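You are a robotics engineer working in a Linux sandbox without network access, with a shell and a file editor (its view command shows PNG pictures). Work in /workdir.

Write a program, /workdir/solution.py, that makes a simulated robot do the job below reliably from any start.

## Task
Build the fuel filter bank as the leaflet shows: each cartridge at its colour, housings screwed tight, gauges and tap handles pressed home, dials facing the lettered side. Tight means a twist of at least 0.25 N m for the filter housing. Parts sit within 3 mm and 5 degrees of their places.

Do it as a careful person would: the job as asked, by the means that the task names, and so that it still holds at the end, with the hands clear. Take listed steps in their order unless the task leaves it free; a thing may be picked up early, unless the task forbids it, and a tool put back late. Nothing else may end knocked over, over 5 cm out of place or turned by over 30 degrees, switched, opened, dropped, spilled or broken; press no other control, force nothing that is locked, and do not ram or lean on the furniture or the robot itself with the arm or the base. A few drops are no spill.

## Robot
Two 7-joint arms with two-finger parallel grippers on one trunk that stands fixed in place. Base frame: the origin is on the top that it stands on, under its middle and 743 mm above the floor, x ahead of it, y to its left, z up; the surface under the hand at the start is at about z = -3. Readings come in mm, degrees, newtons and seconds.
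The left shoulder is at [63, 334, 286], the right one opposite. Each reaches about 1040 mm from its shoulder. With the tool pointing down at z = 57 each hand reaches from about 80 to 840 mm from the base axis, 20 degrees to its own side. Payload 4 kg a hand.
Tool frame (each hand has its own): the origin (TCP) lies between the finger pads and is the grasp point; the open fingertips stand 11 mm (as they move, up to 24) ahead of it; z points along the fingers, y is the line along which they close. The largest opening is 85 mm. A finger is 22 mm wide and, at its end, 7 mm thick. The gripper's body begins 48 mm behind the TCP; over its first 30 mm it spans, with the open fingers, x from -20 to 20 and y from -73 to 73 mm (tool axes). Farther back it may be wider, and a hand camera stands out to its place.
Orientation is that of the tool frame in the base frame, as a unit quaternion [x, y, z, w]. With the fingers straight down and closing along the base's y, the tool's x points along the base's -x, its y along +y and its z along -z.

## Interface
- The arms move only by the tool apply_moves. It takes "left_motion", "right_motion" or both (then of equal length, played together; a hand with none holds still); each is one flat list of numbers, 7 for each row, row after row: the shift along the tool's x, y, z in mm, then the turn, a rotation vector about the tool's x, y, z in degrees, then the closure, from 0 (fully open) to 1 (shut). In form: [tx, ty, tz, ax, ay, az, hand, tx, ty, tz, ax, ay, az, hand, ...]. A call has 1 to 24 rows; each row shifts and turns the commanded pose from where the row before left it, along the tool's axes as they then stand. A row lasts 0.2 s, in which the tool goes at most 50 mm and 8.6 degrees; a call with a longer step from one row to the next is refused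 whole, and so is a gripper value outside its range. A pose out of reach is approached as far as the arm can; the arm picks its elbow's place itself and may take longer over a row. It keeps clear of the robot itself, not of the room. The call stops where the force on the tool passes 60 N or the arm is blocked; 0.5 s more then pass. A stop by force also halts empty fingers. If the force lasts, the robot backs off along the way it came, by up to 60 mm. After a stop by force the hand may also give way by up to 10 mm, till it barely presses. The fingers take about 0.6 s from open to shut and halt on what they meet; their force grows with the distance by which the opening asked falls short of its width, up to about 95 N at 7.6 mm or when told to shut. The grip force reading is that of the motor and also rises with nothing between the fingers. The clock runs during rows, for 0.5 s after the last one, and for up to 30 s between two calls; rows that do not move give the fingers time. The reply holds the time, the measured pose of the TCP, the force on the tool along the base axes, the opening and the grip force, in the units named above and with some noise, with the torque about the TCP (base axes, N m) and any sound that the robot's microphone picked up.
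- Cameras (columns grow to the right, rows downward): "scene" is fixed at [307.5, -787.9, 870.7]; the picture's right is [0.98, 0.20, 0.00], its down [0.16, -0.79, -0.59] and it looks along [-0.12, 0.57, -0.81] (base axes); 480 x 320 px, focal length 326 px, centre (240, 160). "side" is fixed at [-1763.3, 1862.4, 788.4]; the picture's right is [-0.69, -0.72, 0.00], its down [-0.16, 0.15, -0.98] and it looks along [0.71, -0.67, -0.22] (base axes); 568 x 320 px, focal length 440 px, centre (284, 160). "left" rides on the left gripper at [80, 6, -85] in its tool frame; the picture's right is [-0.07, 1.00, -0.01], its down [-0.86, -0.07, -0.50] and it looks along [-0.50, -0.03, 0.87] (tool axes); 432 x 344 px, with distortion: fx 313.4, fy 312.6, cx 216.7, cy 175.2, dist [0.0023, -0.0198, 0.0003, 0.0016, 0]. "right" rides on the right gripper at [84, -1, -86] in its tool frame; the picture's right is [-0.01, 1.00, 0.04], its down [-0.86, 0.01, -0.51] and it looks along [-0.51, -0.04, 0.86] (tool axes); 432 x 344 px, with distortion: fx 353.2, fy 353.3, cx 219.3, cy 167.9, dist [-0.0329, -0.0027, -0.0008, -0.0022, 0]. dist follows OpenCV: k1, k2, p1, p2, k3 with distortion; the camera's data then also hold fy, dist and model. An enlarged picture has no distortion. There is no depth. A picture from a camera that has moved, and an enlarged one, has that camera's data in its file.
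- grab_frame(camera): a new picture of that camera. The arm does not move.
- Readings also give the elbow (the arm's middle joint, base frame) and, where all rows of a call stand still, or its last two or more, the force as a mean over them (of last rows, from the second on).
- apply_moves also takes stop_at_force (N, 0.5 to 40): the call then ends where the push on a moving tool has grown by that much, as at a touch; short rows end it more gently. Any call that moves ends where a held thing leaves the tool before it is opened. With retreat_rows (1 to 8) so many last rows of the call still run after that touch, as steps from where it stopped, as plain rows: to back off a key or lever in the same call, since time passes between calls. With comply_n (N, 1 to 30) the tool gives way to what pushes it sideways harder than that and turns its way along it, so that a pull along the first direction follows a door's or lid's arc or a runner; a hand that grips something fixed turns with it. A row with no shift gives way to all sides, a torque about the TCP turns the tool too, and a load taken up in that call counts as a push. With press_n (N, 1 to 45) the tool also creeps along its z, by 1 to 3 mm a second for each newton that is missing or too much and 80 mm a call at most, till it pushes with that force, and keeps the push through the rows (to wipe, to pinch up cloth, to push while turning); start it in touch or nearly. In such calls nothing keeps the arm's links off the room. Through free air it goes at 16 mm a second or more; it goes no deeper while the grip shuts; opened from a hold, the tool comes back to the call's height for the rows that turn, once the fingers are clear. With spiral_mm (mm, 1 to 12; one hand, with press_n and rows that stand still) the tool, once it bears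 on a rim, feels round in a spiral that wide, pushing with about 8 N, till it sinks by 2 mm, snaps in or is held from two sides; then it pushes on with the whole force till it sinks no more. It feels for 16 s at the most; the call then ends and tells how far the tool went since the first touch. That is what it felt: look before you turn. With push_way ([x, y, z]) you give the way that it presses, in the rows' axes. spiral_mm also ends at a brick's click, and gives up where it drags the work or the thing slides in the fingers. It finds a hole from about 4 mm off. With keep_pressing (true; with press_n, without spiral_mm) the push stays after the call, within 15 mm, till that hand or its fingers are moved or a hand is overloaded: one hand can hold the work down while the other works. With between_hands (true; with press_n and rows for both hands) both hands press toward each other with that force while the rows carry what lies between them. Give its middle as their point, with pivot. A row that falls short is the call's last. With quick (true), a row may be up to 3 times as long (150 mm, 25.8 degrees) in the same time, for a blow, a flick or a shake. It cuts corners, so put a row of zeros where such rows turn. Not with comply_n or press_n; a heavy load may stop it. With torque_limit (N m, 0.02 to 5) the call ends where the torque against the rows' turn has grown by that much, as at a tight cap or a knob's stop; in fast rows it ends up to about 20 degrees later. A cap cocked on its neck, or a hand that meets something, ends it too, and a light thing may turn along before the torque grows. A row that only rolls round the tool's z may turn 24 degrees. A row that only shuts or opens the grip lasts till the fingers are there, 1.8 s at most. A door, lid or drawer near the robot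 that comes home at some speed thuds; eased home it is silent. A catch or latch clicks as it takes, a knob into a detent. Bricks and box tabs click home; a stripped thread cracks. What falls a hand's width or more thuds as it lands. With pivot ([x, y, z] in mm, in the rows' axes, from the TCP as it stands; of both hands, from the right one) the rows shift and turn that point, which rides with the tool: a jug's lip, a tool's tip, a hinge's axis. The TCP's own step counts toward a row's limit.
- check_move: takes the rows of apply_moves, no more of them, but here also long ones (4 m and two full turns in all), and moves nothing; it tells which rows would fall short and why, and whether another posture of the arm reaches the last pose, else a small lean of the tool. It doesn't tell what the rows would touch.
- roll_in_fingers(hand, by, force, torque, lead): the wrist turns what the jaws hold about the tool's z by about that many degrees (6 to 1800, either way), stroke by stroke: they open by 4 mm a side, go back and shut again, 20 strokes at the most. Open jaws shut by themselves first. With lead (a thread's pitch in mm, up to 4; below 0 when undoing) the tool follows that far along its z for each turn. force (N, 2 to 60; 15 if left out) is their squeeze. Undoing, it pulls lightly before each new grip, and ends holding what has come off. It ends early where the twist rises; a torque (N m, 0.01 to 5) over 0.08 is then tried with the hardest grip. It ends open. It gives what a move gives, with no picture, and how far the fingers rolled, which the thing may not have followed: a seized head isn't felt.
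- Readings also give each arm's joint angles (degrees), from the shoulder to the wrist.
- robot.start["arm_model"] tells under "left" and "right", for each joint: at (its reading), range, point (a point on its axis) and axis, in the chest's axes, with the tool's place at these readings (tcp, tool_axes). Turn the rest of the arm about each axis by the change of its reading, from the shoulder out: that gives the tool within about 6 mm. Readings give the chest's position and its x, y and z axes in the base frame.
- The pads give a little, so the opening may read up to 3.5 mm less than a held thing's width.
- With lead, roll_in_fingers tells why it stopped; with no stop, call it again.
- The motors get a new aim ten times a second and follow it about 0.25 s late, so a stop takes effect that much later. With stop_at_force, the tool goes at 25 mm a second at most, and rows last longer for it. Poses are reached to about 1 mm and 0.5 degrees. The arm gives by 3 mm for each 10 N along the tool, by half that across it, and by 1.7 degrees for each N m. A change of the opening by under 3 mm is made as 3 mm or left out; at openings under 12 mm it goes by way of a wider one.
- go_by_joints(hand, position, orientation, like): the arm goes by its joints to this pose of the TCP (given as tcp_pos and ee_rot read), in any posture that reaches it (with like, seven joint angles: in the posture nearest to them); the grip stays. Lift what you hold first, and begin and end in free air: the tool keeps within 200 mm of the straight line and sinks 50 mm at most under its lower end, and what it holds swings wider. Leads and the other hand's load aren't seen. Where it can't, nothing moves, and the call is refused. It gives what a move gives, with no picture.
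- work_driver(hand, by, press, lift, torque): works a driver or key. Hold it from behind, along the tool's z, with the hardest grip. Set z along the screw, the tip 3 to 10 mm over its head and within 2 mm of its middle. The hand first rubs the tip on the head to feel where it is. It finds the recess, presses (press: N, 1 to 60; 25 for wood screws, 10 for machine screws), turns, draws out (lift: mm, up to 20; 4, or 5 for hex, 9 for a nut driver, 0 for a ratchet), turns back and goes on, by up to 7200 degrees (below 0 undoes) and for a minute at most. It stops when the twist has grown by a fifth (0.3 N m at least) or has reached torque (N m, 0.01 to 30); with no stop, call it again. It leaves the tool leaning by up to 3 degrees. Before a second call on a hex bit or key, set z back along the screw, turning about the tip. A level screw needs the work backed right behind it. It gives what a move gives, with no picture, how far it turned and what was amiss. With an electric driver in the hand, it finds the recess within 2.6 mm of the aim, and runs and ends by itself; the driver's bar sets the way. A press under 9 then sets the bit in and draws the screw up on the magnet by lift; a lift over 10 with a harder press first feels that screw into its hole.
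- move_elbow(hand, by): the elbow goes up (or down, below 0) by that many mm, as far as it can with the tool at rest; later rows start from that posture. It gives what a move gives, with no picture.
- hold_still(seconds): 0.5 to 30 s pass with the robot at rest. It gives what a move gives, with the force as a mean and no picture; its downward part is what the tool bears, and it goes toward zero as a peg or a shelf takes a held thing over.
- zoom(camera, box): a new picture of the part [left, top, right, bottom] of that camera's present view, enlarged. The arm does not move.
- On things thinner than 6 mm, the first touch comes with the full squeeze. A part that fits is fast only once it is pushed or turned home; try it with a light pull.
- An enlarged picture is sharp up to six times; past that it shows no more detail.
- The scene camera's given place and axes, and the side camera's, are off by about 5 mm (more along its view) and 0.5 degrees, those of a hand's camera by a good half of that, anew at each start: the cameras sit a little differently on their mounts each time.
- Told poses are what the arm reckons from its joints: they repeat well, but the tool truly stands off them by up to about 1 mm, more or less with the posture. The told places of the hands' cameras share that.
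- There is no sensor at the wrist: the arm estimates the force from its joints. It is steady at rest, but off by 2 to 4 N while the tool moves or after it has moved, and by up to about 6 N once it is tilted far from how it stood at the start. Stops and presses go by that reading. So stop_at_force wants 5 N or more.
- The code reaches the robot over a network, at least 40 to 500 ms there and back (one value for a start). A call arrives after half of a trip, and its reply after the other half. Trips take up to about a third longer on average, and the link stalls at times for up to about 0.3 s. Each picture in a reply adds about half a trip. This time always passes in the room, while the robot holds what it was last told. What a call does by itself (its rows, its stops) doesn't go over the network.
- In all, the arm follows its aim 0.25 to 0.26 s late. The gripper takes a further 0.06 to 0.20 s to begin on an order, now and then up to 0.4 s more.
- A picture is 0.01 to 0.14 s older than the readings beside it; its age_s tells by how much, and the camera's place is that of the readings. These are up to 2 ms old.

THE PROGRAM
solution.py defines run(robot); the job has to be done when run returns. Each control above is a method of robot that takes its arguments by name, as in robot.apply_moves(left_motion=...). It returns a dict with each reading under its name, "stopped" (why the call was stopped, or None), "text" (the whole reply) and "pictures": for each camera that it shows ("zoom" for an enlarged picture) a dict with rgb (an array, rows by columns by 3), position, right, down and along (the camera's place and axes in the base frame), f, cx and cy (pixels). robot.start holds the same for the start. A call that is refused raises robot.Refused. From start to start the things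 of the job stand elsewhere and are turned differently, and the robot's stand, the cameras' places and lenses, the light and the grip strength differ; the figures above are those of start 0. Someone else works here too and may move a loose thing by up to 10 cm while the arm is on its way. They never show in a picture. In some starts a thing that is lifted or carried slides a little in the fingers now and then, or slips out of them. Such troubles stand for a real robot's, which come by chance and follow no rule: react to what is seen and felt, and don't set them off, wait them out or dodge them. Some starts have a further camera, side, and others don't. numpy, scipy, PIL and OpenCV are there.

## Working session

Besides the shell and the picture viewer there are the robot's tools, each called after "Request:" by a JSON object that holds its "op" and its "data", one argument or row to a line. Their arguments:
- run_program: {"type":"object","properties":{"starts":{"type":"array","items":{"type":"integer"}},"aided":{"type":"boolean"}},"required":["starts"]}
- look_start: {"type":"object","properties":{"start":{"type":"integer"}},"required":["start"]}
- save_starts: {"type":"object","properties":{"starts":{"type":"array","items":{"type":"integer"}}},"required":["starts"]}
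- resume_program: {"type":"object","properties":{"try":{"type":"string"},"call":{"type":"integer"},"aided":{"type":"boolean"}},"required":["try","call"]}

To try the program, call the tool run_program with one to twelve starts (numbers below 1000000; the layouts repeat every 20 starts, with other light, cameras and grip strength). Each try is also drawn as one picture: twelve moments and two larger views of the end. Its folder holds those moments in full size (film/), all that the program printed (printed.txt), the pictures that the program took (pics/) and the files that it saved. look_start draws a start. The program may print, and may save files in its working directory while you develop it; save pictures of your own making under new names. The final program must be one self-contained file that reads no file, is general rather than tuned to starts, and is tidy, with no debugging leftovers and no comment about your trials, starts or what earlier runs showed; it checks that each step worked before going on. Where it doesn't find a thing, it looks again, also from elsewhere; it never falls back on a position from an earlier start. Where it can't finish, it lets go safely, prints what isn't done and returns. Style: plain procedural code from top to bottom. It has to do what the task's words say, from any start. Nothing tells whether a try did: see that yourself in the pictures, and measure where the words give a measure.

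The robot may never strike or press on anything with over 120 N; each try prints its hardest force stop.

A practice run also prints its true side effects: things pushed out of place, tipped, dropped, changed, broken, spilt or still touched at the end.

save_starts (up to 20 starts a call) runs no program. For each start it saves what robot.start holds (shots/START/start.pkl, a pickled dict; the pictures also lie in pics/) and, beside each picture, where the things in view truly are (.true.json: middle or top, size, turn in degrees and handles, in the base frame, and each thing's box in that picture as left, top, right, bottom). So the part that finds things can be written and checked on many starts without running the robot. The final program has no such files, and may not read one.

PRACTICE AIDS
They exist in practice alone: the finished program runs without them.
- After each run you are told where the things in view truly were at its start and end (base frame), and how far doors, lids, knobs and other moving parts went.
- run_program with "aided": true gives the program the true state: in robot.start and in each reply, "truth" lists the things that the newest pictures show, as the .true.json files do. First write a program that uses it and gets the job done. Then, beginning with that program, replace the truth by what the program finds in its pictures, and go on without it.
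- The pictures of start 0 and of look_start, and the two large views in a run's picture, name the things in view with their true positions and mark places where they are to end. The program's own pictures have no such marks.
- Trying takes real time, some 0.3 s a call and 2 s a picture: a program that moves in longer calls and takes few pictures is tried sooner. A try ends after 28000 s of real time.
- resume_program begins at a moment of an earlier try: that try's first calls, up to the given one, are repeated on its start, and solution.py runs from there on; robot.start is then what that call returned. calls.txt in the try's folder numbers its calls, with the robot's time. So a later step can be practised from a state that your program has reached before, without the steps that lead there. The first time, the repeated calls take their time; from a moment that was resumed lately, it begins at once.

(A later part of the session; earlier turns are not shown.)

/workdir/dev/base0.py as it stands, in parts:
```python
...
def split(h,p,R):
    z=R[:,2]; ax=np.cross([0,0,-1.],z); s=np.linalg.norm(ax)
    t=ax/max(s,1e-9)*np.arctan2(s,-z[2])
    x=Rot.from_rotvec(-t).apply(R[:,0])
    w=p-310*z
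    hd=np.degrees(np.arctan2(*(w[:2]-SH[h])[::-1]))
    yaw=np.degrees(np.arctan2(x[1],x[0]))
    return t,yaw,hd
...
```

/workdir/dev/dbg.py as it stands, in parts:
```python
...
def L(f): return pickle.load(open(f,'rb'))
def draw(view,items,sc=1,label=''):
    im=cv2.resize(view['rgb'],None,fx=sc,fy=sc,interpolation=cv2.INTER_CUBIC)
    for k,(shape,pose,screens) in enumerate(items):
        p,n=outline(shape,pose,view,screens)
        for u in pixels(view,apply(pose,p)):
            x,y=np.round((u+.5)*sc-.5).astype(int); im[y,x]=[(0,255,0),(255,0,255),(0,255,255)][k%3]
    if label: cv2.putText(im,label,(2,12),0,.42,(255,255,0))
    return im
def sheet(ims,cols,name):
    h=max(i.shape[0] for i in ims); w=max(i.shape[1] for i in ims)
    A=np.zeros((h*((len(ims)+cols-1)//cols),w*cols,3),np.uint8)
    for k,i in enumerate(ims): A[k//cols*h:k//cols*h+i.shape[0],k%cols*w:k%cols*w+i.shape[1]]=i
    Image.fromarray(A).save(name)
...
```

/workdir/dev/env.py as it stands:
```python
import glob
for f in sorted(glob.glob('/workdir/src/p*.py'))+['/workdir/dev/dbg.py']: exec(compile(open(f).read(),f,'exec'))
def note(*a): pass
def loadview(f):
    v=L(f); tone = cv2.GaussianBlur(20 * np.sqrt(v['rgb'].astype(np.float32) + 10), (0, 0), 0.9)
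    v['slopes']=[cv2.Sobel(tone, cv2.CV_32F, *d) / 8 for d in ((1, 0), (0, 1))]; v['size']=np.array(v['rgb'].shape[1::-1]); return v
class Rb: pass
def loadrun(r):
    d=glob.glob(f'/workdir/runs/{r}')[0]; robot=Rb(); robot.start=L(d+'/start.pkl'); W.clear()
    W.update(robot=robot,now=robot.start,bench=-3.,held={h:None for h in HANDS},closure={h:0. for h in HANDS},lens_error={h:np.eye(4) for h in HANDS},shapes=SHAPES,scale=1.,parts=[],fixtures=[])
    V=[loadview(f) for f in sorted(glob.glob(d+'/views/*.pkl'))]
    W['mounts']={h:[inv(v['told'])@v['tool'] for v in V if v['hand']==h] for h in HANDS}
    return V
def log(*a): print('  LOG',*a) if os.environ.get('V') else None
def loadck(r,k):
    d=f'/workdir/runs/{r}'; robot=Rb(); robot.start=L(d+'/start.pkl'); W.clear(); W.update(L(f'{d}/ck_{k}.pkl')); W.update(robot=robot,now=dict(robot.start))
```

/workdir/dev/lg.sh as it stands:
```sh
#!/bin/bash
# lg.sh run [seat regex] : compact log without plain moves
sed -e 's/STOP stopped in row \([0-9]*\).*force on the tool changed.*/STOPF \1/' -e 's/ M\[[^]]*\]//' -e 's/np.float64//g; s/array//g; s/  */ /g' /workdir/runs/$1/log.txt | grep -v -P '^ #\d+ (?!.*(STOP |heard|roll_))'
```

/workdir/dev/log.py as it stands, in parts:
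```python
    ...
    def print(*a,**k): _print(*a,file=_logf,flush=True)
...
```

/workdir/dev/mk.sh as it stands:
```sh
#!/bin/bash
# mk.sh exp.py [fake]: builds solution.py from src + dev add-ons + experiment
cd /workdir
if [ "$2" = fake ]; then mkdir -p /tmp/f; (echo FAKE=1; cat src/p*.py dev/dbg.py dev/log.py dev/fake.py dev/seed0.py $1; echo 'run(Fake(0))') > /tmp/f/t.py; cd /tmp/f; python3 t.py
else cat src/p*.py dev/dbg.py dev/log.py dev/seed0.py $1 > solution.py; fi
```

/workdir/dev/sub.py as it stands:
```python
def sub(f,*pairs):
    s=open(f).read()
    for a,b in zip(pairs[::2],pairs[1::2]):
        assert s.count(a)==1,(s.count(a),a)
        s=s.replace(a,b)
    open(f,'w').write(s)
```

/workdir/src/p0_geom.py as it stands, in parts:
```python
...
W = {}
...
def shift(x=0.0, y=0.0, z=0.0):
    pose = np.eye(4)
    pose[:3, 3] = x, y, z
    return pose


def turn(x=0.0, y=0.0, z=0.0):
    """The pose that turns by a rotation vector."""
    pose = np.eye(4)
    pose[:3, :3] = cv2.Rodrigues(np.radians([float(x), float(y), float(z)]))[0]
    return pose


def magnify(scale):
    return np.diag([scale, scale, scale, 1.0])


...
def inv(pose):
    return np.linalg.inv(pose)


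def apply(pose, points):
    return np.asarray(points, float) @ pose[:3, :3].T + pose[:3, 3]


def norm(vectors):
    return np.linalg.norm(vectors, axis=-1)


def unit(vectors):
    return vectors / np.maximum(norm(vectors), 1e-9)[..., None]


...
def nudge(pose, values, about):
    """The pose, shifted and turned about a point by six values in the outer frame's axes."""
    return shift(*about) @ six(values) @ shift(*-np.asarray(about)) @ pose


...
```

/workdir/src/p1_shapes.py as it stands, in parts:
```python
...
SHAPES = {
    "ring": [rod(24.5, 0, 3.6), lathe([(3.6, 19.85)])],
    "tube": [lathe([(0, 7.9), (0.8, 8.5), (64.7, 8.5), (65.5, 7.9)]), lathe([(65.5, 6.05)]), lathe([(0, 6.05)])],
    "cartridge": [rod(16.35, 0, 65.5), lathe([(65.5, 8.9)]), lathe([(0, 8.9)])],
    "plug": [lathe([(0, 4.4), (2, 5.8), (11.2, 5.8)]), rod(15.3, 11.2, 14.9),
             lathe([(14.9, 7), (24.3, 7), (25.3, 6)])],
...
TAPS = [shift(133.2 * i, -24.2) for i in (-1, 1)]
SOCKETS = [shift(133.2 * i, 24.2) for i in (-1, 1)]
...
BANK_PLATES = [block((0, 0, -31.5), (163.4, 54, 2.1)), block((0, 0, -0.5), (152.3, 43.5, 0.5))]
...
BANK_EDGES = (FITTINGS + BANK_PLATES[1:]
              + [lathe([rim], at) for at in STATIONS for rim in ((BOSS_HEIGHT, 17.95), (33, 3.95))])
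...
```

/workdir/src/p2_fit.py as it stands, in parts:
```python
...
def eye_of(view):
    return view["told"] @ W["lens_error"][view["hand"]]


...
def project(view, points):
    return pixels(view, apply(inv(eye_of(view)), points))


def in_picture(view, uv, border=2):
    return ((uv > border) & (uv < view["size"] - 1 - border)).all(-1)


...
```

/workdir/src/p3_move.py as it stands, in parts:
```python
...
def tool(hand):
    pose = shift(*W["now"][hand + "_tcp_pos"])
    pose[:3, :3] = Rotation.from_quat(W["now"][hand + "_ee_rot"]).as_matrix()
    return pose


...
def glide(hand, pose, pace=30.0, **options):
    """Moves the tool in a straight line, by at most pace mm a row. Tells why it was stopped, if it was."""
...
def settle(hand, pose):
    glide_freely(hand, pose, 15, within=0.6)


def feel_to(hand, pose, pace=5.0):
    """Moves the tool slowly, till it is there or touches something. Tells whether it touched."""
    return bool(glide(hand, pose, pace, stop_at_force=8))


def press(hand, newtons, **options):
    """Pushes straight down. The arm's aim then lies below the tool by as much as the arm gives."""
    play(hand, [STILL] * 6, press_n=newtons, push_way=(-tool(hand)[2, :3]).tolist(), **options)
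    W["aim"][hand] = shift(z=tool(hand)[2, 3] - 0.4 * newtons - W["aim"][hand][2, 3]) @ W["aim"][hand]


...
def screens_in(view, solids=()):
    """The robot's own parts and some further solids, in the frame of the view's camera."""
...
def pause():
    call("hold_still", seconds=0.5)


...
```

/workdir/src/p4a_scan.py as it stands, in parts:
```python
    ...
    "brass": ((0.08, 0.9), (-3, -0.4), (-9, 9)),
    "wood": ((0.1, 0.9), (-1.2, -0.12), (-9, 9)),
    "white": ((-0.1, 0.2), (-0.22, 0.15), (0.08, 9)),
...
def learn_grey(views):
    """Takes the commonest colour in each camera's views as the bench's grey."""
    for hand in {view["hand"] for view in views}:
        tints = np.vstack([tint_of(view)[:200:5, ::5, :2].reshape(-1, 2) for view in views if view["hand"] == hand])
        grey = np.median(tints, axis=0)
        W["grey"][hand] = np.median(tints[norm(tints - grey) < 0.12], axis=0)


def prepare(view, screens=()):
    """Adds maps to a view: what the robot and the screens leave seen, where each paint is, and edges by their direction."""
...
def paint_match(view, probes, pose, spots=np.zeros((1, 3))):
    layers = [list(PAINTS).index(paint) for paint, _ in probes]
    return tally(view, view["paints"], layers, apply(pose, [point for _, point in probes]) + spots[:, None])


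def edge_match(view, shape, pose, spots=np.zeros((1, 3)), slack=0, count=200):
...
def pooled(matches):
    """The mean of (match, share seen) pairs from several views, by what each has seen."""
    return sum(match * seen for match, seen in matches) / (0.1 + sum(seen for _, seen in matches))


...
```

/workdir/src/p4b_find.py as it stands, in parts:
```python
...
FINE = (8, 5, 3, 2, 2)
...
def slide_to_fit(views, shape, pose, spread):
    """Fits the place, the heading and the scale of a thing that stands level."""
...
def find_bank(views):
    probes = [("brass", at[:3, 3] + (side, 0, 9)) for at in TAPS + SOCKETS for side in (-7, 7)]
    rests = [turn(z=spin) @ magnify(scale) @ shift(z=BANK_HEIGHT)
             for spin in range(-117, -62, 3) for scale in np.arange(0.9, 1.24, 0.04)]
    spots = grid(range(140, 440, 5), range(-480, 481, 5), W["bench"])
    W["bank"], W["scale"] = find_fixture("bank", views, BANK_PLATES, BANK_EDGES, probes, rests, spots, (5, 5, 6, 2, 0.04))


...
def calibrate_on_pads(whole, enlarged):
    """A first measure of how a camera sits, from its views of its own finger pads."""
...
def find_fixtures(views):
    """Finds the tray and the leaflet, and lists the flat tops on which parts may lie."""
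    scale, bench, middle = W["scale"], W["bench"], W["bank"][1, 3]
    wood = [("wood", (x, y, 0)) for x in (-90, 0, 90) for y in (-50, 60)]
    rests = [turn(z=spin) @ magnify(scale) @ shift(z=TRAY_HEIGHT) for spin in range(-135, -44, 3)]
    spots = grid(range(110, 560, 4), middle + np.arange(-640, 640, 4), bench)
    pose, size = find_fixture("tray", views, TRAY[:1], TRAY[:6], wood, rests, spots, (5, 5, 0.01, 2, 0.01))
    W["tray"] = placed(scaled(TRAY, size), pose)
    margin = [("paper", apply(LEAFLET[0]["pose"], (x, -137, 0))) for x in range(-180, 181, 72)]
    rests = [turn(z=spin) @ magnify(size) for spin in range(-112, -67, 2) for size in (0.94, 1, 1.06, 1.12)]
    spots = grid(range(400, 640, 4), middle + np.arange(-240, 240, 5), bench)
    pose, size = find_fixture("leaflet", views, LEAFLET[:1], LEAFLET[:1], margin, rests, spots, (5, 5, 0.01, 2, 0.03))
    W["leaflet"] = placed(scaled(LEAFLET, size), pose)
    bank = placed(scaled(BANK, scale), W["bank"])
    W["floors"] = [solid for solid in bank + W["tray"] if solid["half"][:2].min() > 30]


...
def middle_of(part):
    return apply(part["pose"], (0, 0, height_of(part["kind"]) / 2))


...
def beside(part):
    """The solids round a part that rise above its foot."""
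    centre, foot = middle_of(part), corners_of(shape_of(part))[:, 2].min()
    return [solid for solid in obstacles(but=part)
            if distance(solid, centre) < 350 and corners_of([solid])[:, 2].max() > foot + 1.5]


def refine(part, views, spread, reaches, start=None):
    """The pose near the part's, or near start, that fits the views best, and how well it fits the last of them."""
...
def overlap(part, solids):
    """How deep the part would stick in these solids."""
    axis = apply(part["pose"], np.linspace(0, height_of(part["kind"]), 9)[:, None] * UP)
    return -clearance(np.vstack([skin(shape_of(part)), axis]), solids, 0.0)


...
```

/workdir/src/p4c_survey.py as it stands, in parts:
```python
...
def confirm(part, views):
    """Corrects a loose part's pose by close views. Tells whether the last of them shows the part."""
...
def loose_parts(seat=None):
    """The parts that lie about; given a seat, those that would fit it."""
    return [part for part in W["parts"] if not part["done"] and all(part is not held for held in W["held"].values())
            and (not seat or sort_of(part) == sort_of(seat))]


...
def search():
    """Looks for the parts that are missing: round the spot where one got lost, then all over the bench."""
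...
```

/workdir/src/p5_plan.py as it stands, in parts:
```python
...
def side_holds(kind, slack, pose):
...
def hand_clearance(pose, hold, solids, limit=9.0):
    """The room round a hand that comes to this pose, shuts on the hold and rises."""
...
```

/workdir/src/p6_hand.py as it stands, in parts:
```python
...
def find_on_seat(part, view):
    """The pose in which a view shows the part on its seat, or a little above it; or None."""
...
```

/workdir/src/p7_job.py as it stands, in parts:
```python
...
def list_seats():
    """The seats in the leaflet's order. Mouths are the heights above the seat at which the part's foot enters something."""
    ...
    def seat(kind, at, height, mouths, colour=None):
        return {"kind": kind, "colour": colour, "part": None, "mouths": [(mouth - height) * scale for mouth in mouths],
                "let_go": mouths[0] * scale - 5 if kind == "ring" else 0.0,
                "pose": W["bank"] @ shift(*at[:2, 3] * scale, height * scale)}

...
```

View /tmp/m.png

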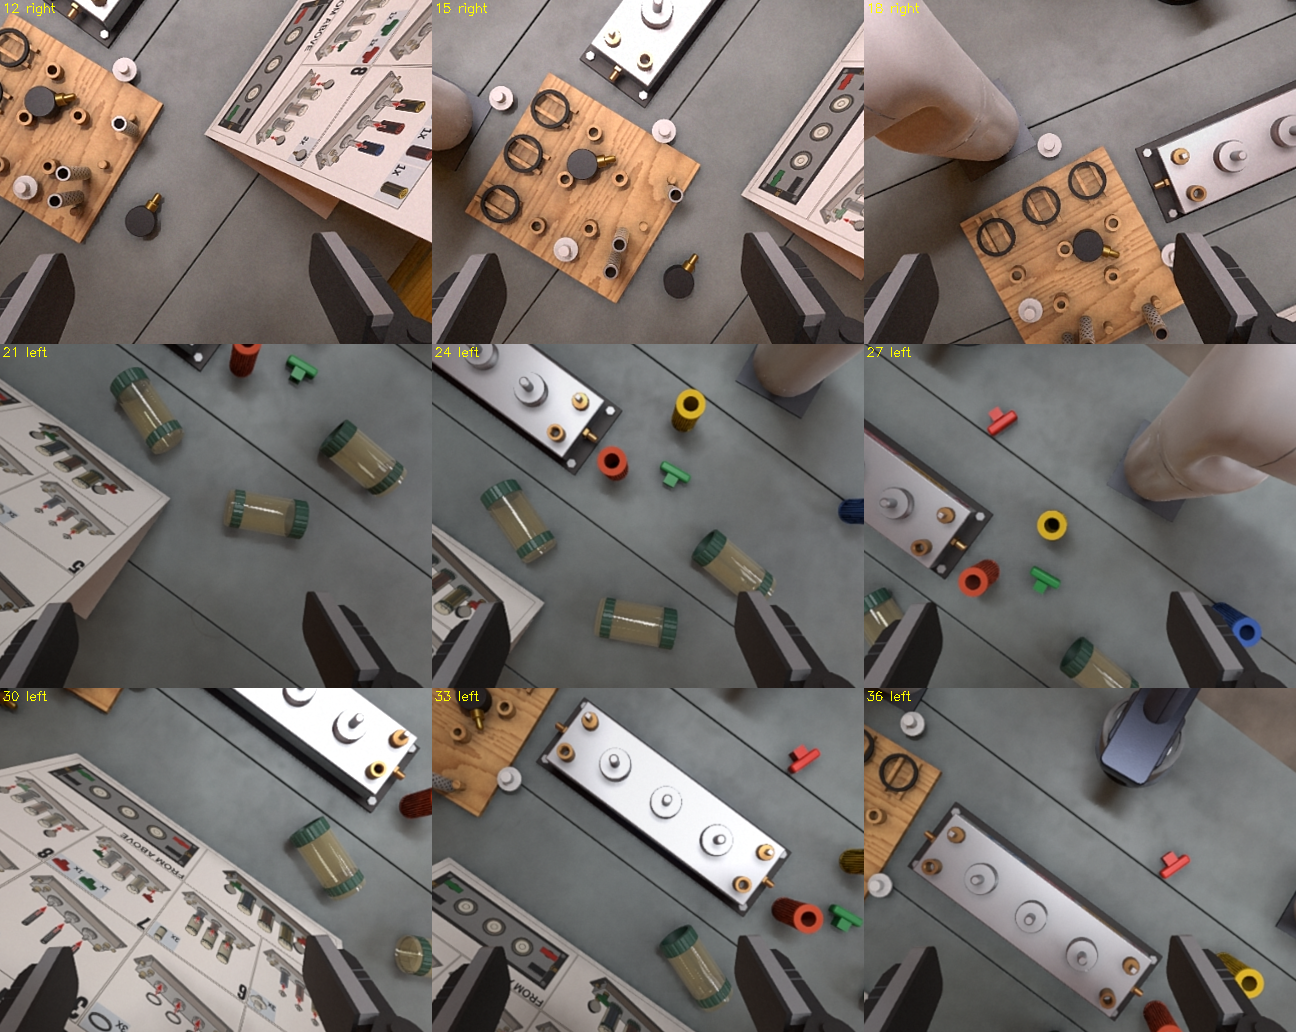

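```bash
cd /workdir && cat > /tmp/t.py <<'EOF'
import os,sys
exec(open('/workdir/dev/env.py').read())
def setup(r):
    V=loadrun(r); W['grey']={}
    calibrate_on_pads(V[0],V[1:3]); calibrate_on_pads(V[3],V[4:6]); views=V[6:15]; learn_grey(views); return [prepare(v) for v in views]
for r in ['020_start25','020_start0','020_start21','020_start22','020_start23','020_start24']:
    views=setup(r)
    if r=='020_start25':
        best=max(((pooled([edge_match(v,BANK_PLATES,p,slack=2) for v in views])[0],i,p) for i,p in enumerate([shift(x,y,30.6)@turn(z=s) for x in range(230,300,6) for y in range(-30,40,6) for s in range(-99,-80,3)])))
        pose=slide_to_fit(views,BANK_EDGES,best[2],(5,5,6,2,.04))
    else:
        ck=L(f'/workdir/runs/{r}/ck_0.pkl'); pose=ck['bank']@magnify(ck['scale'])
    print(r,pose[:3,3])
    fit_=[at[:3, 3] + (side, 0, 9) for at in TAPS + SOCKETS for side in (-7, 7)]
    margin=[(x,y,-29.4) for x in (-110,-40,40,110) for y in (-50,50)]
    top=[(x,y,0) for x in (-110,-40,40,110) for y in (-25,25)]
    for name,pr in dict(brass=[('brass',p) for p in fit_],wood=[('wood',p) for p in fit_],dark=[('dark',p) for p in margin],steel=[('steel',p) for p in top]).items():
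        print('  ',name,pooled([paint_match(v,pr,pose) for v in views]),np.array([paint_match(v,pr,pose)[0][0] for v in views if paint_match(v,pr,pose)[1][0]>.2]))
    print('   edges',pooled([edge_match(v,BANK_PLATES,pose,slack=2) for v in views]),pooled([edge_match(v,BANK_EDGES,pose) for v in views]))
EOF
python3 /tmp/t.py
```

```text
020_start25 [257.15  -6.83  31.37]
   brass [0.27] [0.   0.   0.25 0.5  0.25 0.38 0.38]
   wood [0.73] [0.5  0.75 0.75 0.75 0.75 0.88 0.75]
   dark [0.66] [0.67 1.   0.6  0.67 0.75 0.5  0.62]
   steel [0.98] [1. 1. 1. 1. 1. 1. 1.]
   edges [0.94] [0.79]
020_start0 [271.64 -41.42  31.26]
   brass [0.64] [0.   1.   0.5  0.75 1.   0.62 0.75]
   wood [0.53] [0.   1.   0.25 0.75 0.25 0.62 0.75]
   dark [0.65] [1.   0.75 0.6  0.67 0.67 0.5  0.57]
   steel [0.98] [1. 1. 1. 1. 1. 1. 1.]
   edges [0.93] [0.74]
020_start21 [ 288.57 -116.6    28.62]
   brass [0.52] [0.   0.   0.75 1.   0.25 0.62 1.  ]
   wood [0.49] [0.   0.   1.   0.5  0.   0.62 1.  ]
   dark [0.66] [0.8  0.6  0.8  0.75 0.25 0.88]
   steel [0.97] [1. 1. 1. 1. 1. 1.]
   edges [0.9] [0.66]
020_start22 [ 293.77 -208.33   30.99]
   brass [0.75] [0.83 0.5  0.67 1.   0.75 1.  ]
   wood [0.88] [1.   1.   0.67 1.   0.75 1.  ]
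   dark [0.68] [0.5  0.71 1.   0.2  1.  ]
   steel [0.98] [1. 1. 1. 1. 1.]
   edges [0.9] [0.71]
020_start23 [280.01 -49.62  26.7 ]
   brass [0.66] [0.   0.25 0.5  0.75 0.75 1.   0.86 0.75]
   wood [0.82] [0.5  0.5  0.75 0.75 1.   1.   1.   0.88]
   dark [0.55] [1.   0.57 0.6  0.5  0.67 0.5  0.   1.  ]
   steel [0.98] [1. 1. 1. 1. 1.]
   edges [0.93] [0.76]
020_start24 [257.26  28.22  26.93]
   brass [0.71] [0.5  0.75 0.   0.5  0.75 1.   0.88 0.86]
   wood [0.58] [0.5  0.5  0.   0.25 0.75 0.75 0.75 0.71]
   dark [0.56] [0.75 0.5  1.   0.57 0.5  0.57 0.5  0.5 ]
   steel [0.98] [1. 1. 1. 1. 1. 1. 1.]
   edges [0.93] [0.73]
```

```bash
cd /workdir && cat > /tmp/ed.py <<'EOF'
exec(open('dev/sub.py').read())
sub('src/p4a_scan.py','"wood": ((0.1, 0.9), (-1.2, -0.12), (-9, 9)),','"tan": ((0.09, 0.9), (-3, -0.12), (-9, 9)),')
sub('src/p4b_find.py','''    probes = [("brass", at[:3, 3] + (side, 0, 9)) for at in TAPS + SOCKETS for side in (-7, 7)]
''','''    probes = ([("tan", at[:3, 3] + (side, 0, 9)) for at in TAPS + SOCKETS for side in (-7, 7)]
              + [("dark", (x, y, -29.4)) for x in (-80, 80) for y in (-50, 50)]
              + [("steel", (x, 0, 0)) for x in (-110, 110)])
''','wood = [("wood",','wood = [("tan",')
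EOF
python3 /tmp/ed.py; cat > /tmp/t.py <<'EOF'
import os,sys; os.environ['V']='1'
exec(open('/workdir/dev/env.py').read())
def setup(r):
    V=loadrun(r); W['grey']={}
    calibrate_on_pads(V[0],V[1:3]); calibrate_on_pads(V[3],V[4:6]); views=V[6:15]; learn_grey(views); return [prepare(v) for v in views]
for r in ['020_start25','020_start0','020_start21','020_start22']:
    views=setup(r); t=time.time(); find_bank(views); print(time.time()-t)
EOF
python3 /tmp/t.py | grep -v pads | cut -c1-100; python3 - <<'EOF'
exec(open('/workdir/dev/env.py').read())
ims=[]
for r in ('020_start21','020_start23'):
    loadck(r,18); part=loose_parts()[0]; print(part['pose'], W['scale'])
    import re
    lg=open(f'/workdir/runs/{r}/log.txt').read()
    for f in sorted(glob.glob(f'/workdir/runs/{r}/views/*.pkl')):
        v=loadview(f)
        if v['f']>900 and in_picture(v,project(v,middle_of(part)),80):
            ims.append(draw(v,[(W['shapes']['gauge'],inv(eye_of(v))@part['pose'],[]),(W['tray'],inv(eye_of(v)),[])],1,r+' '+str(v['n'])))
sheet(ims[:8],4,'/tmp/m.png')
EOF
```

```text
  LOG bank [0.61 0.61 0.59 0.61 0.61 0.61] [array([257.,  -7.]), array([257.,  -7.]), array([257.,  
  LOG bank scale 1.0001222747137672 [257.19  -6.62  31.47] -96.7232682970921
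26.717594623565674
  LOG bank [0.5  0.51 0.51 0.51 0.5  0.47] [array([271., -42.]), array([271., -42.]), array([271., -
  LOG bank scale 1.0032296750188516 [271.34 -41.98  30.74] -84.66674556335931
23.09156036376953
  LOG bank [0.46 0.46 0.46 0.36 0.39 0.45] [array([ 288., -116.]), array([ 288., -116.]), array([ 28
  LOG bank scale 1.0453183864971405 [ 288.46 -116.     28.92] -95.25517994125859
18.524147510528564
  LOG bank [0.66 0.61 0.66 0.65 0.66 0.64] [array([ 293., -208.]), array([ 293., -210.]), array([ 29
  LOG bank scale 1.1546061186233636 [ 292.9  -208.4    30.11] -84.01303700549211
15.511602640151978
[[   0.96   -0.     -0.27  469.2 ]
 [  -0.27    0.     -0.96 -447.91]
 [   0.      1.     -0.      2.54]
 [   0.      0.      0.      1.  ]] 1.0458055496933942
[[  -1.     -0.      0.06  335.08]
 [   0.06    0.      1.   -424.53]
 [  -0.      1.     -0.     10.59]
 [   0.      0.      0.      1.  ]] 0.9969034244577263
```

View /tmp/m.png

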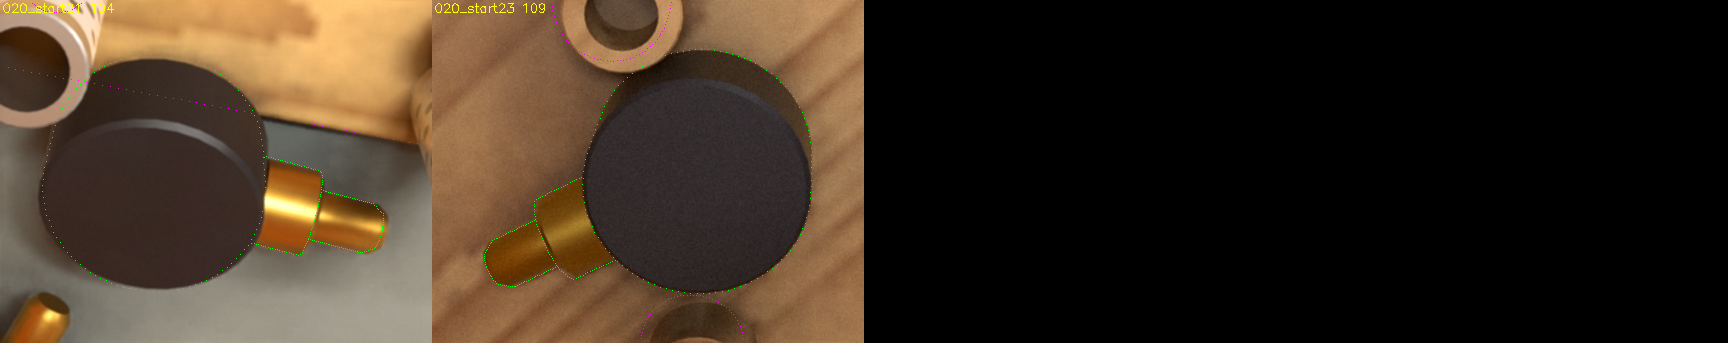

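```bash
cd /workdir && cat > /tmp/t.py <<'EOF'
exec(open('/workdir/dev/env.py').read())
ims=[]
for r,n in (('020_start21',104),('020_start23',109)):
    loadck(r,0); part=[p for p in W['parts'] if p['kind']=='gauge'][1]
    v=loadview(f'/workdir/runs/{r}/views/{n:04d}.pkl'); ray=unit(eye_of(v)[:3,3]-middle_of(part))
    p,s=refine(part,[v],(3,3,.7,.3,.3,4),(20,12)+FINE); print(r,'flat',round(s,2),overlap(dict(part,pose=p),W['fixtures']))
    for a in range(0,360,60):
        st=nudge(part['pose'],np.r_[4*ray,18*turn(z=a)[:3,0]],middle_of(part))
        p,s=refine(part,[v],(4,4,5,8,8,5),(20,12)+FINE,st); q=dict(part,pose=p)
        print(a,round(s,2),middle_of(q),p[:3,1],round(overlap(q,W['fixtures']),1))
loadck('020_start23',18); part=loose_parts()[0]; part['seat']=list_seats()[18]
for slack in (16,7):
  for h in side_holds('gauge',slack,part['pose']):
    g=hand_clearance(part['pose']@h['pose'],h,beside(part))
    if g>-1: print(slack,h['rank'],h['spin'],h['tilt'],round(g,1))
print(apply(inv(W['tray'][0]['pose']),[middle_of(part),part['pose'][:3,3]]))
EOF
python3 /tmp/t.py
```

```text
020_start21 flat 0.61 0.3861332252041869
0 0.75 [ 460.2  -478.65    4.64] [ 0.29 -0.12  0.95] 2.3
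60 0.76 [ 460.03 -478.77    4.91] [ 0.31 -0.11  0.95] 2.2
120 0.72 [ 460.67 -478.91    3.26] [ 0.31 -0.08  0.95] 2.4
180 0.53 [ 457.29 -479.67   11.22] [-0.39  0.17  0.91] 1.6
240 0.53 [ 458.96 -478.87    7.66] [-0.48  0.07  0.88] 3.7
300 0.68 [ 461.07 -478.08    1.33] [-0.19 -0.05  0.98] 3.2
020_start23 flat 0.73 0.3538085033407503
0 0.72 [ 336.91 -393.98   10.62] [-0.02  0.01  1.  ] 0.5
60 0.72 [ 336.94 -394.03   10.47] [-0.    0.01  1.  ] 0.5
120 0.74 [ 336.93 -394.01   10.54] [-0.01  0.01  1.  ] 0.5
180 0.74 [ 336.89 -393.94   10.73] [-0.03  0.01  1.  ] 0.7
240 0.74 [ 336.87 -393.92   10.8 ] [-0.03  0.01  1.  ] 0.7
300 0.75 [ 336.88 -393.93   10.76] [-0.03  0.01  1.  ] 0.7
16 1 60 90 2.6
16 1 75 90 -0.0
16 1 240 -90 2.6
16 1 255 -90 -0.0
7 1 60 90 5.6
7 1 75 90 0.2
7 1 240 -90 5.6
7 1 255 -90 0.2
[[21.73  3.44 12.96]
 [51.18 -4.81 12.99]]
```

```bash
cd /workdir && bash dev/lg.sh 020_start0 | grep -v "LOG still\|FIT refine\|LOG tries" | cut -c1-170 | sed -n '/SEAT 15/,/SEAT 17/p' | head -70; bash dev/lg.sh 020_start22 | grep -v "LOG still\|FIT refine\|LOG tries" | cut -c1-170 | grep -B6 -A6 Setback
```

```text
SEAT 15 ('handle', 'red') wall 1525
CHECKPOINT 15 call 724
 LOG PLAN ('handle', 'red') right 116 [134. 135. 5.] {'width': (42.5), 'open': (58.5), 'tilt': -90, 'spin': 270, 'top': 0, 'rank': 0}
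 LOG confirm handle [134. 135. 5.] [0.76, 0.84]
 FIT in hand [-1.34 0.01 1.58 0.23 2.16 0.1 ] [0.86 0.86]
 FIT in hand [-0.14 -0.02 0.1 0.2 -0.15 0.06] [0.94 0.94]
 LOG handover 0.5 [ 0.4 -1.1 0.7]
 FIT in hand [-0.62 -0.03 1.12 -0.01 2.39 0.16] [0.91 0.91]
 FIT in hand [-0.24 -0.06 0.27 -0.05 -0.24 -0.16] [0.91 0.91]
 FIT seat [-0.08 -0.23 -0.02] [0.91]
 LOG lowered handle [0.3 0. 2.2]
 #770 t1616.4 apply l {'press_n': 32, 'push_way': [0.036839986052120716, -0.0010830588218837846, 0.9993205904069364]} p[236.2, 87.4, 76.8] F[0.0, 5.1, 30.6] w14.8 g71.7 h
 LOG pushed handle [0.5 0. 0.4]
 LOG on seat handle [ 0.2 -0.1 -0.1] [ 0.1 -0.4 0.2] 0.9
 LOG touched handle [ 0.1 -0. 0.7]
 LOG felt handle [ 0.2 -0. 0.4]
SEAT 16 ('handle', 'green') wall 1617
CHECKPOINT 16 call 783
 LOG PLAN ('handle', 'green') right 108 [353. 260. 5.] {'width': (42.5), 'open': (58.5), 'tilt': 90, 'spin': 90, 'top': 0, 'rank': 0}
 LOG confirm handle [353. 260. 5.] [0.86, 0.84]
 FIT in hand [-1.62 -0.06 1.42 0.1 -1.93 -0.14] [0.97 0.97]
 FIT in hand [-0.08 0.01 0.12 0.04 -0.18 -0.02] [0.98 0.98]
 LOG handover 0.82 [ 0.4 -0.1 1.1]
 FIT in hand [-0.38 -0.17 0.6 -0.09 1.52 -0.23] [0.88 0.88]
 FIT in hand [-0.16 0.08 0.1 0.04 -0.55 0.2 ] [0.88 0.88]
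 FIT seat [0.06 0.26 0.06] [0.79]
 LOG lowered handle [-0.3 -0.3 9.9]
 LOG pushed handle [-0.4 -0.4 9.9]
 FIT in hand [-0.09 -0.05 0.11 -0.02 -0.45 0.16] [0.88 0.88]
 FIT in hand [-0.11 0.01 0.12 0.02 0.06 0.04] [0.84 0.84]
 FIT seat [0.33 0.38 0.04] [0.81]
 LOG lowered handle [0.1 0.4 9.5]
 LOG pushed handle [ 0.3 -0.1 9.9]
 FIT in hand [-0.16 -0.01 0.15 0.02 -0.56 0.1 ] [0.83 0.83]
 FIT in hand [-0.05 -0.04 0.04 -0.03 0.08 0.02] [0.83 0.83]
 FIT seat [0.21 0.13 0.03] [0.8]
 LOG lowered handle [0.1 0.2 9.8]
 LOG pushed handle [0.2 0.2 9.8]
 FIT in hand [-0.22 -0.01 0.25 -0. -0.6 0.02] [0.87 0.87]
Setback with a handle: the handle does not go into its seat.
 LOG PLAN ('handle', 'green') left 7 [399. -16. 8.] {'width': (15.0), 'open': (31.0), 'tilt': 0, 'spin': 180, 'top': 1}
 LOG confirm handle [399. -16. 8.] [0.69]
 FIT in hand [ 2.01 0.02 0.99 -0.01 -0.62 0.11] [0.85 0.85]
 FIT in hand [-0.04 0.02 0.07 0.03 0.35 0.2 ] [0.88 0.88]
 FIT seat [0.13 0.11 0.04] [0.78]
 LOG lowered handle [-0.3 0.4 9.8]
 LOG pushed handle [-0.2 0.3 9.8]
 FIT in hand [ 0.18 -0.02 -0.38 0.02 -0.49 -0.03] [0.85 0.85]
 FIT in hand [ 0.03 0.03 -0.01 0.06 0.32 0.14] [0.86 0.86]
 FIT seat [0.2 0.08 0.02] [0.78]
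 LOG lowered handle [ 0.1 -0.1 10. ]
 LOG pushed handle [ 0.2 -0.4 10. ]
 FIT in hand [ 0.11 -0.02 -0.38 0.01 -0.65 -0.06] [0.85 0.85]
 FIT in hand [-0.01 0.01 0.01 0.05 0.21 0.06] [0.87 0.87]
 FIT seat [ 0.23 -0.03 0. ] [0.75]
 LOG lowered handle [-0. 0.1 10.2]
 LOG pushed handle [ 0.1 0. 10.1]
 FIT in hand [ 0.14 0. -0.41 0.02 -0.59 0.01] [0.81 0.81]
Setback with a handle: the handle does not go into its seat.
 LOG PLAN ('handle', 'green') left 7 [400. -16. 8.] {'width': (15.0), 'open': (31.0), 'tilt': 0, 'spin': 180, 'top': 1}
 LOG confirm handle [400. -16. 8.] [0.78]
 FIT in hand [ 0.35 -0.05 -0.11 -0.12 -1.87 0.01] [0.86 0.86]
 FIT in hand [-0.7 -0.04 0.17 -0.05 2.77 0.05] [0.87 0.87]
 FIT seat [0.16 0.24 0.03] [0.77]
 LOG lowered handle [0.2 1. 0.6]
 LOG pushed handle [0.4 0.9 0. ]
 LOG on seat handle [0.5 0.3 1.1] [ 0.3 -0.4 -0.1] 0.91
 LOG touched handle [-0.3 -0.3 2. ]
 #972 t1898.6 apply l {'press_n': 45, 'push_way': [0.0014737848274151972, -0.001351802636815025, 0.9999980002919573]} p[260.0, -178.2, 91.3] F[-3.8, 13.3, 44.4] w0.0 g84.
 LOG felt handle [ 0.5 -1.8 0.5]
SEAT 3 ('tube', None) wall 511
CHECKPOINT 3 call 196
 LOG PLAN ('tube', None) right 8 [ 526. -463. 40.] {'width': (19.5), 'open': (35.5), 'tilt': 0, 'spin': 0, 'top': 1}
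 LOG confirm tube [ 526. -463. 40.] [0.89]
 FIT in hand [-0.3 0.09 0.74 0.19 0.17 0.01] [0.92 0.92]
 #210 t389.9 go_by r p[329.1, -138.0, 181.1] F[0.0, -0.7, -0.2] w16.8 g0.1 STOP stopped (right hand): the held thing left the tool; the commanded pose is now the measured
Setback with a tube: the right arm was stopped (stopped (right hand): the held thing left the tool; the commanded pose is now the measured one).
 LOG candidate ('tube', None) [ 553. -150. 2.] 0.65
 LOG confirm tube [ 553. -150. 2.] [0.3, 0.26]
 LOG confirm tube [ 553. -150. 2.] [0.37, 0.3]
 LOG candidate ('tube', None) [ 561. -201. 2.] 0.62
 LOG confirm tube [ 561. -201. 2.] [0.27, 0.22]
 LOG confirm tube [ 561. -201. 2.] [0.38, 0.32]
--
 LOG on seat plug [ 0. 0.7 -0.7] [ 0.7 -0. -0.1] 0.85
 LOG touched plug [ 0.3 0.2 -0.9]
 LOG felt plug [ 1.4 1.2 -1.1]
SEAT 10 ('plug', None) wall 1021
CHECKPOINT 10 call 565
 LOG PLAN ('plug', None) left 32 [ 212. -385. 7.] {'width': (16.1), 'open': (32.1), 'tilt': 6, 'spin': 195, 'top': 1}
Setback with a plug: the left arm has no clear way.
 LOG PLAN ('plug', None) left 34 [ 212. -385. 7.] {'width': (16.1), 'open': (32.1), 'tilt': 6, 'spin': 165, 'top': 1}
Setback with a plug: the left arm has no clear way.
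 LOG PLAN ('plug', None) left 34 [ 212. -385. 7.] {'width': (16.1), 'open': (32.1), 'tilt': -6, 'spin': 300, 'top': 1}
 LOG confirm plug [ 212. -385. 7.] [0.72]
 FIT in hand [ 0.56 -0.04 -1.07 0.06 -0.34 0.01] [0.9 0.9]
 FIT in hand [-0.14 -0.01 0.21 0.01 -0.39 -0.01] [0.89 0.89]
 FIT seat [ 0.31 0.12 -0.1 ] [0.7]
 FIT seat [ 0.04 0.08 -0. ] [1.]
```

```bash
cd /workdir && sed -n '/SEAT 16/,/SEAT 17/p' runs/020_start0/log.txt | grep -B2 -A3 "LOG lowered" | sed -e "s/'push_way[^]]*\]//; s/STOP stopped in row/STOP/" | cut -c1-175 | grep -v "^--" | (head -18; echo ...; tail -8); for s in 0 21 22 23 24; do grep -h "LOG lowered \(handle\|gauge\)\|LOG pushed \(handle\|gauge\)" runs/020_start$s/log.txt | sed 's/  LOG//' | paste - - ; echo; done | grep -v " 9\.[589]\]$"
```

```text
   #825 t1713.4 hold_ l {'seconds': 0.5} p[259.4, -177.7, 91.8] F[1.0, 0.4, -0.4] M[-0.1, -0.02, 0.22] w14.8 g74.2  
   #826 t1715.9 apply l {'stop_at_force': 8} p[259.4, -177.8, 86.0] F[1.8, 0.2, 2.0] M[0.03, 0.06, 0.26] w14.8 g74.5 STOP 8 (left hand): the force on the tool changed by as mu
  LOG lowered handle [-0.3 -0.3  9.9]
   #827 t1717.0 hold_ l {'seconds': 0.5} p[259.4, -177.8, 86.1] F[1.8, 0.3, 1.8] M[0.01, 0.07, 0.26] w14.8 g74.5  
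   #828 t1718.7 apply l {'press_n': 32, } p[259.3, -177.9, 86.0] F[-2.3, 10.9, 32.9] M[0.42, 0.18, 0.26] w14.8 g73.9  
  LOG pushed handle [-0.4 -0.4  9.9]
   #843 t1734.2 apply l {'stop_at_force': 8} p[260.1, -177.4, 86.3] F[0.8, 2.1, 7.1] M[0.07, 0.21, 0.15] w14.8 g74.4  
   #844 t1735.4 apply l {'stop_at_force': 8} p[260.0, -177.0, 85.8] F[1.6, 0.4, 0.7] M[0.12, 0.24, 0.23] w14.8 g73.7 STOP 3 (left hand): the force on the tool changed by as mu
  LOG lowered handle [0.1 0.4 9.5]
   #845 t1736.5 hold_ l {'seconds': 0.5} p[260.2, -177.4, 86.3] F[1.9, 0.1, 0.6] M[0.1, 0.26, 0.22] w14.8 g73.9  
   #846 t1738.2 apply l {'press_n': 32, } p[260.2, -177.5, 86.2] F[-2.4, 11.8, 33.8] M[0.59, 0.43, 0.22] w14.8 g74.2  
  LOG pushed handle [ 0.3 -0.1  9.9]
   #859 t1751.9 apply l {'stop_at_force': 8} p[259.8, -177.5, 86.4] F[0.9, 2.8, 6.1] M[0.06, 0.32, 0.0] w14.8 g73.8  
   #860 t1753.1 apply l {'stop_at_force': 8} p[259.8, -177.5, 86.3] F[1.7, 1.3, 0.6] M[0.04, 0.25, 0.05] w14.8 g74.1 STOP 3 (left hand): the force on the tool changed by as mu
  LOG lowered handle [0.1 0.2 9.8]
   #861 t1754.1 hold_ l {'seconds': 0.5} p[259.8, -177.5, 86.3] F[1.7, 1.1, 0.1] M[0.03, 0.25, 0.05] w14.8 g74.2  
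   #862 t1755.9 apply l {'press_n': 32, } p[259.9, -177.5, 86.3] F[-3.5, 13.5, 32.9] M[0.61, 0.3, 0.2] w14.8 g74.1  
  LOG pushed handle [0.2 0.2 9.8]
...
 -175.7, 75.6] F[-5.6, 14.0, 32.5] M[0.38, 0.13, 0.34] w14.8 g58.4  
  LOG pushed handle [0.4 0.9 0. ]
 lowered handle [0.3 0.  2.2]	 pushed handle [0.5 0.  0.4]
 lowered handle [ 0.1 -0.1 10. ]	 pushed handle [ 0.2 -0.4 10. ]
 lowered handle [-0.   0.1 10.2]	 pushed handle [ 0.1  0.  10.1]
 lowered handle [0.2 1.  0.6]	 pushed handle [0.4 0.9 0. ]
 lowered gauge [0.4 0.5 1. ]	 pushed gauge [-0.2  0.7  0. ]
 lowered gauge [ 0.1 -0.4 11.3]	 pushed gauge [ 0.5 -1.3 -2. ]

 lowered handle [-0.2 -0.1  1.8]	 pushed handle [ 0.4 -0.2  1. ]
 lowered handle [ 0.7 -0.1 10.8]	 pushed handle [ 0.6 -0.5 11. ]
 lowered handle [ 0.4 -0.1 10.7]	 pushed handle [ 0.5 -0.5 10.9]
 lowered handle [ 0.3 -0.3 11. ]	 pushed handle [-0.3  1.4  0. ]
 lowered gauge [ 0.3 -0.3  1.1]	 pushed gauge [ 0.1 -0.6  0. ]

 lowered handle [ 0.5 -0.8  2.5]	 pushed handle [ 0.1 -0.9  1.1]
 lowered handle [-0.  -0.1  1.6]	 pushed handle [ 0.4  0.3 -0. ]
 lowered gauge [ 0.3 -0.3  1.4]	 pushed gauge [ 0.6 -0.6  0.1]
 lowered gauge [ 0.3 -0.5  2.1]	 pushed gauge [ 0.6 -0.1  0.5]

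 lowered handle [0.3 0.2 1.6]	 pushed handle [ 0.1 -0.1  0.2]
 lowered handle [ 0.1 -1.2  2.1]	 pushed handle [ 0.1 -1.   1.7]
 lowered gauge [0.4 0.3 1.5]	 pushed gauge [-0.  -0.2  0.6]

 lowered handle [ 0.  -0.1  1.8]	 pushed handle [ 0.2 -0.3  0. ]
 lowered handle [-0.   0.2  1. ]	 pushed handle [ 0.1  0.3 -0.6]
 lowered gauge [ 0.3 -0.6  0.7]	 pushed gauge [ 0.2 -1.3 -0.2]
 lowered gauge [ 0.1 -0.2  1. ]	 pushed gauge [ 0.5 -0.8 -0.2]
```

```bash
cd /workdir && cat > dev/e8.py <<'EOF'
def run(robot):
    st=L('/workdir/runs/020_start0/start.pkl'); W.update(L('/workdir/runs/020_start0/ck_16.pkl')); W.update(robot=robot,now={**st,**robot.start}); robot.start=st
    h='left'; W['closure'][h]=1-7.04/85.2; W['aim'][h]=T0=tool(h)
    def rep(s): _print(s,np.round(tool(h)[:3,3]-T0[:3,3],1),W['now'][h+'_ft_force'],W['now']['t'],W['now']['stopped'],[l for l in W['now']['text'].split('\n') if not l.startswith(('t:','left','right','chest'))])
    for k,(dx,dy) in enumerate([(0,0),(0,-1),(1,0),(-1,0),(0,1),(0,2),(0,-2.5)]):
        if k:
            settle(h,shift(dx,dy,7)@T0); feel_to(h,shift(dx,dy,-5)@T0,1.2); pause(); rep(f'low {dx} {dy}')
        if tool(h)[2,3]-T0[2,3]>-2:
            press(h,12,spiral_mm=3); rep('   spiral')
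        glide(h,shift(z=7+T0[2,3]-tool(h)[2,3])@tool(h),10); W['aim'][h]=tool(h)
EOF
bash dev/mk.sh dev/e8.py
```

```text
(no output)
```

Request:
{"op": "resume_program", "data": {
  "try": "020_start0",
  "call": 827
}}

```text
start 0: the program ran to its end; ended at 1797 s after 48 calls; force stops 0; side effects: fb tap1 is still touched; picture: runs/021_start0/film.png
truly, at the start (base frame, mm): seal ring middle [206.0, -330.0, 16.0], turned 70.0 degrees; core tube middle [360.0, -326.0, 39.0], turned -168.0 degrees; coarse cartridge middle [388.0, 305.0, 30.0], turned 51.0 degrees; end plug middle [220.0, -141.0, 10.0], turned -14.0 degrees; seal ring middle [207.0, -399.0, 16.0], turned 102.0 degrees; core tube middle [395.0, -404.0, 39.0], turned 104.0 degrees; medium cartridge middle [301.0, 187.0, 30.0], turned -146.0 degrees; end plug middle [475.0, -514.0, 10.0], turned 169.0 degrees; seal ring middle [202.0, -475.0, 16.0], turned 94.0 degrees; core tube middle [371.0, -479.0, 39.0], turned -7.0 degrees; fine cartridge middle [429.0, 239.0, 30.0], turned 20.0 degrees; end plug middle [360.0, -161.0, 10.0], turned -41.0 degrees; filter housing middle [308.0, 428.0, 47.0], turned -115.0 degrees; filter housing middle [556.0, 261.0, 21.0], turned 138.0 degrees; filter housing middle [410.0, 153.0, 21.0], turned -70.0 degrees; pressure gauge middle [305.0, -328.0, 16.0], turned 2.0 degrees
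truly, at the end (base frame, mm): coarse cartridge middle [266.0, 35.0, 78.0], turned -25.0 degrees; fine cartridge middle [279.0, -117.0, 78.0], turned 77.0 degrees; end plug middle [265.0, 36.0, 112.0], turned -7.0 degrees; filter housing middle [265.0, 34.0, 84.0], turned -1.0 degrees; filter housing middle [279.0, -118.0, 84.0], turned 147.0 degrees; filter housing middle [272.0, -42.0, 84.0], turned 147.0 degrees; pressure gauge middle [304.0, -326.0, 16.0], turned 2.0 degrees; pressure gauge middle [554.0, -369.0, 7.0], turned -139.0 degrees; filter parts board middle [287.0, -399.0, 10.0], turned -90.0 degrees; filter leaflet middle [617.0, -46.0, 122.0], turned -84.0 degrees
   spiral [ 0.8  1.8 -9.4] [1.5, 0.2, 1.6] 1721.1 stopped in row 6 (left hand): it sank and bears again, or is held from two sides; the commanded pose is now the measured one ['the left tool went since the first touch: [0.6, 1.6, -9.5]', 'stopped in row 6 (left hand): it sank and bears again, or is held from two sides; the commanded pose is now the measured one']
low 0 -1 [ 0.5 -1.2  1.4] [1.0, 0.9, 0.7] 1731.3 None []
   spiral [ 0.5  1.6 -9.3] [0.9, 0.7, 3.2] 1739.2 stopped in row 6 (left hand): it sank and bears again, or is held from two sides; the commanded pose is now the measured one ['the left tool went since the first touch: [0.1, 2.6, -10.6]', 'stopped in row 6 (left hand): it sank and bears again, or is held from two sides; the commanded pose is now the measured one']
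low 1 0 [1.3 0.1 0.4] [1.5, 1.3, 0.0] 1748.1 None []
   spiral [ 0.6  1.2 -9.4] [1.2, 0.9, 1.7] 1752.0 stopped in row 6 (left hand): it sank and bears again, or is held from two sides; the commanded pose is now the measured one ['the left tool went since the first touch: [-0.9, 1.2, -9.8]', 'stopped in row 6 (left hand): it sank and bears again, or is held from two sides; the commanded pose is now the measured one']
low -1 0 [-0.3 -0.4  0.7] [1.3, 1.7, 1.3] 1758.4 None []
   spiral [ 0.2  1.3 -9.3] [0.8, 1.8, 1.8] 1763.8 stopped in row 6 (left hand): it sank and bears again, or is held from two sides; the commanded pose is now the measured one ['the left tool went since the first touch: [0.8, 1.7, -10.1]', 'stopped in row 6 (left hand): it sank and bears again, or is held from two sides; the commanded pose is now the measured one']
low 0 1 [ 0.1  1.5 -4.6] [1.6, -0.2, 0.4] 1770.6 None []
low 0 2 [ 0.5  1.4 -5. ] [0.7, 1.6, -1.3] 1779.0 None []
low 0 -2.5 [-0.4 -2.6  1.9] [0.8, 2.4, 1.0] 1789.2 None []
   spiral [ 1.5  1.6 -9.2] [0.2, 0.8, 0.3] 1795.7 stopped in row 6 (left hand): it sank and bears again, or is held from two sides; the commanded pose is now the measured one ['the left tool went since the first touch: [1.7, 4.2, -11.4]', 'stopped in row 6 (left hand): it sank and bears again, or is held from two sides; the commanded pose is now the measured one']
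```

```bash
cd /workdir && cat > /tmp/t.py <<'EOF'
exec(open('/workdir/dev/env.py').read())
import re
data={'gauge':[],'handle':[]}
for s in (0,21,22,23,24):
    r=f'020_start{s}'; lg=open(f'/workdir/runs/{r}/log.txt').read()
    for k in (15,16,17,18):
        seg=lg.split(f'SEAT {k} ')[1].split('SEAT ')[0]; loadck(r,k); seat=list_seats()[k]; kind=seat['kind']
        m=re.search(r'#(\d+) [^\n]*\n(?:  FIT refine[^\n]*\n)+  LOG confirm '+kind+r' \[([^]]*)\]',seg)
        if m:
            c=np.array(m[2].split(),float); part=min(loose_parts(seat),key=lambda p:norm(middle_of(p)-c)); n=int(m[1])
            vs=[loadview(f'/workdir/runs/{r}/views/{n+i:04d}.pkl') for i in (1,2)]
            if confirm(part,vs): data[kind].append((vs[1],inv(eye_of(vs[1])),part['pose'],W['scale'],screens_in(vs[1],beside(part))))
        m=re.search(r'#(\d+) [^\n]*\n(?:  FIT refine[^\n]*\n)+  LOG tries',seg)
        if m:
            v=loadview(f'/workdir/runs/{r}/views/{int(m[1])+1:04d}.pkl'); part=dict(seat,done=True)
            data[kind].append((v,inv(eye_of(v)),find_on_seat(part,v),W['scale'],screens_in(v,beside(part))))
pickle.dump(data,open('/tmp/gh.pkl','wb'))
ims=[draw(v,[(SHAPES[k],E@P@magnify(s),sc)]) for k in data for v,E,P,s,sc in data[k][:8]]
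sheet(ims,4,'/tmp/m.png'); print({k:len(v) for k,v in data.items()})
EOF
python3 /tmp/t.py
```

```text
{'gauge': 16, 'handle': 20}
```

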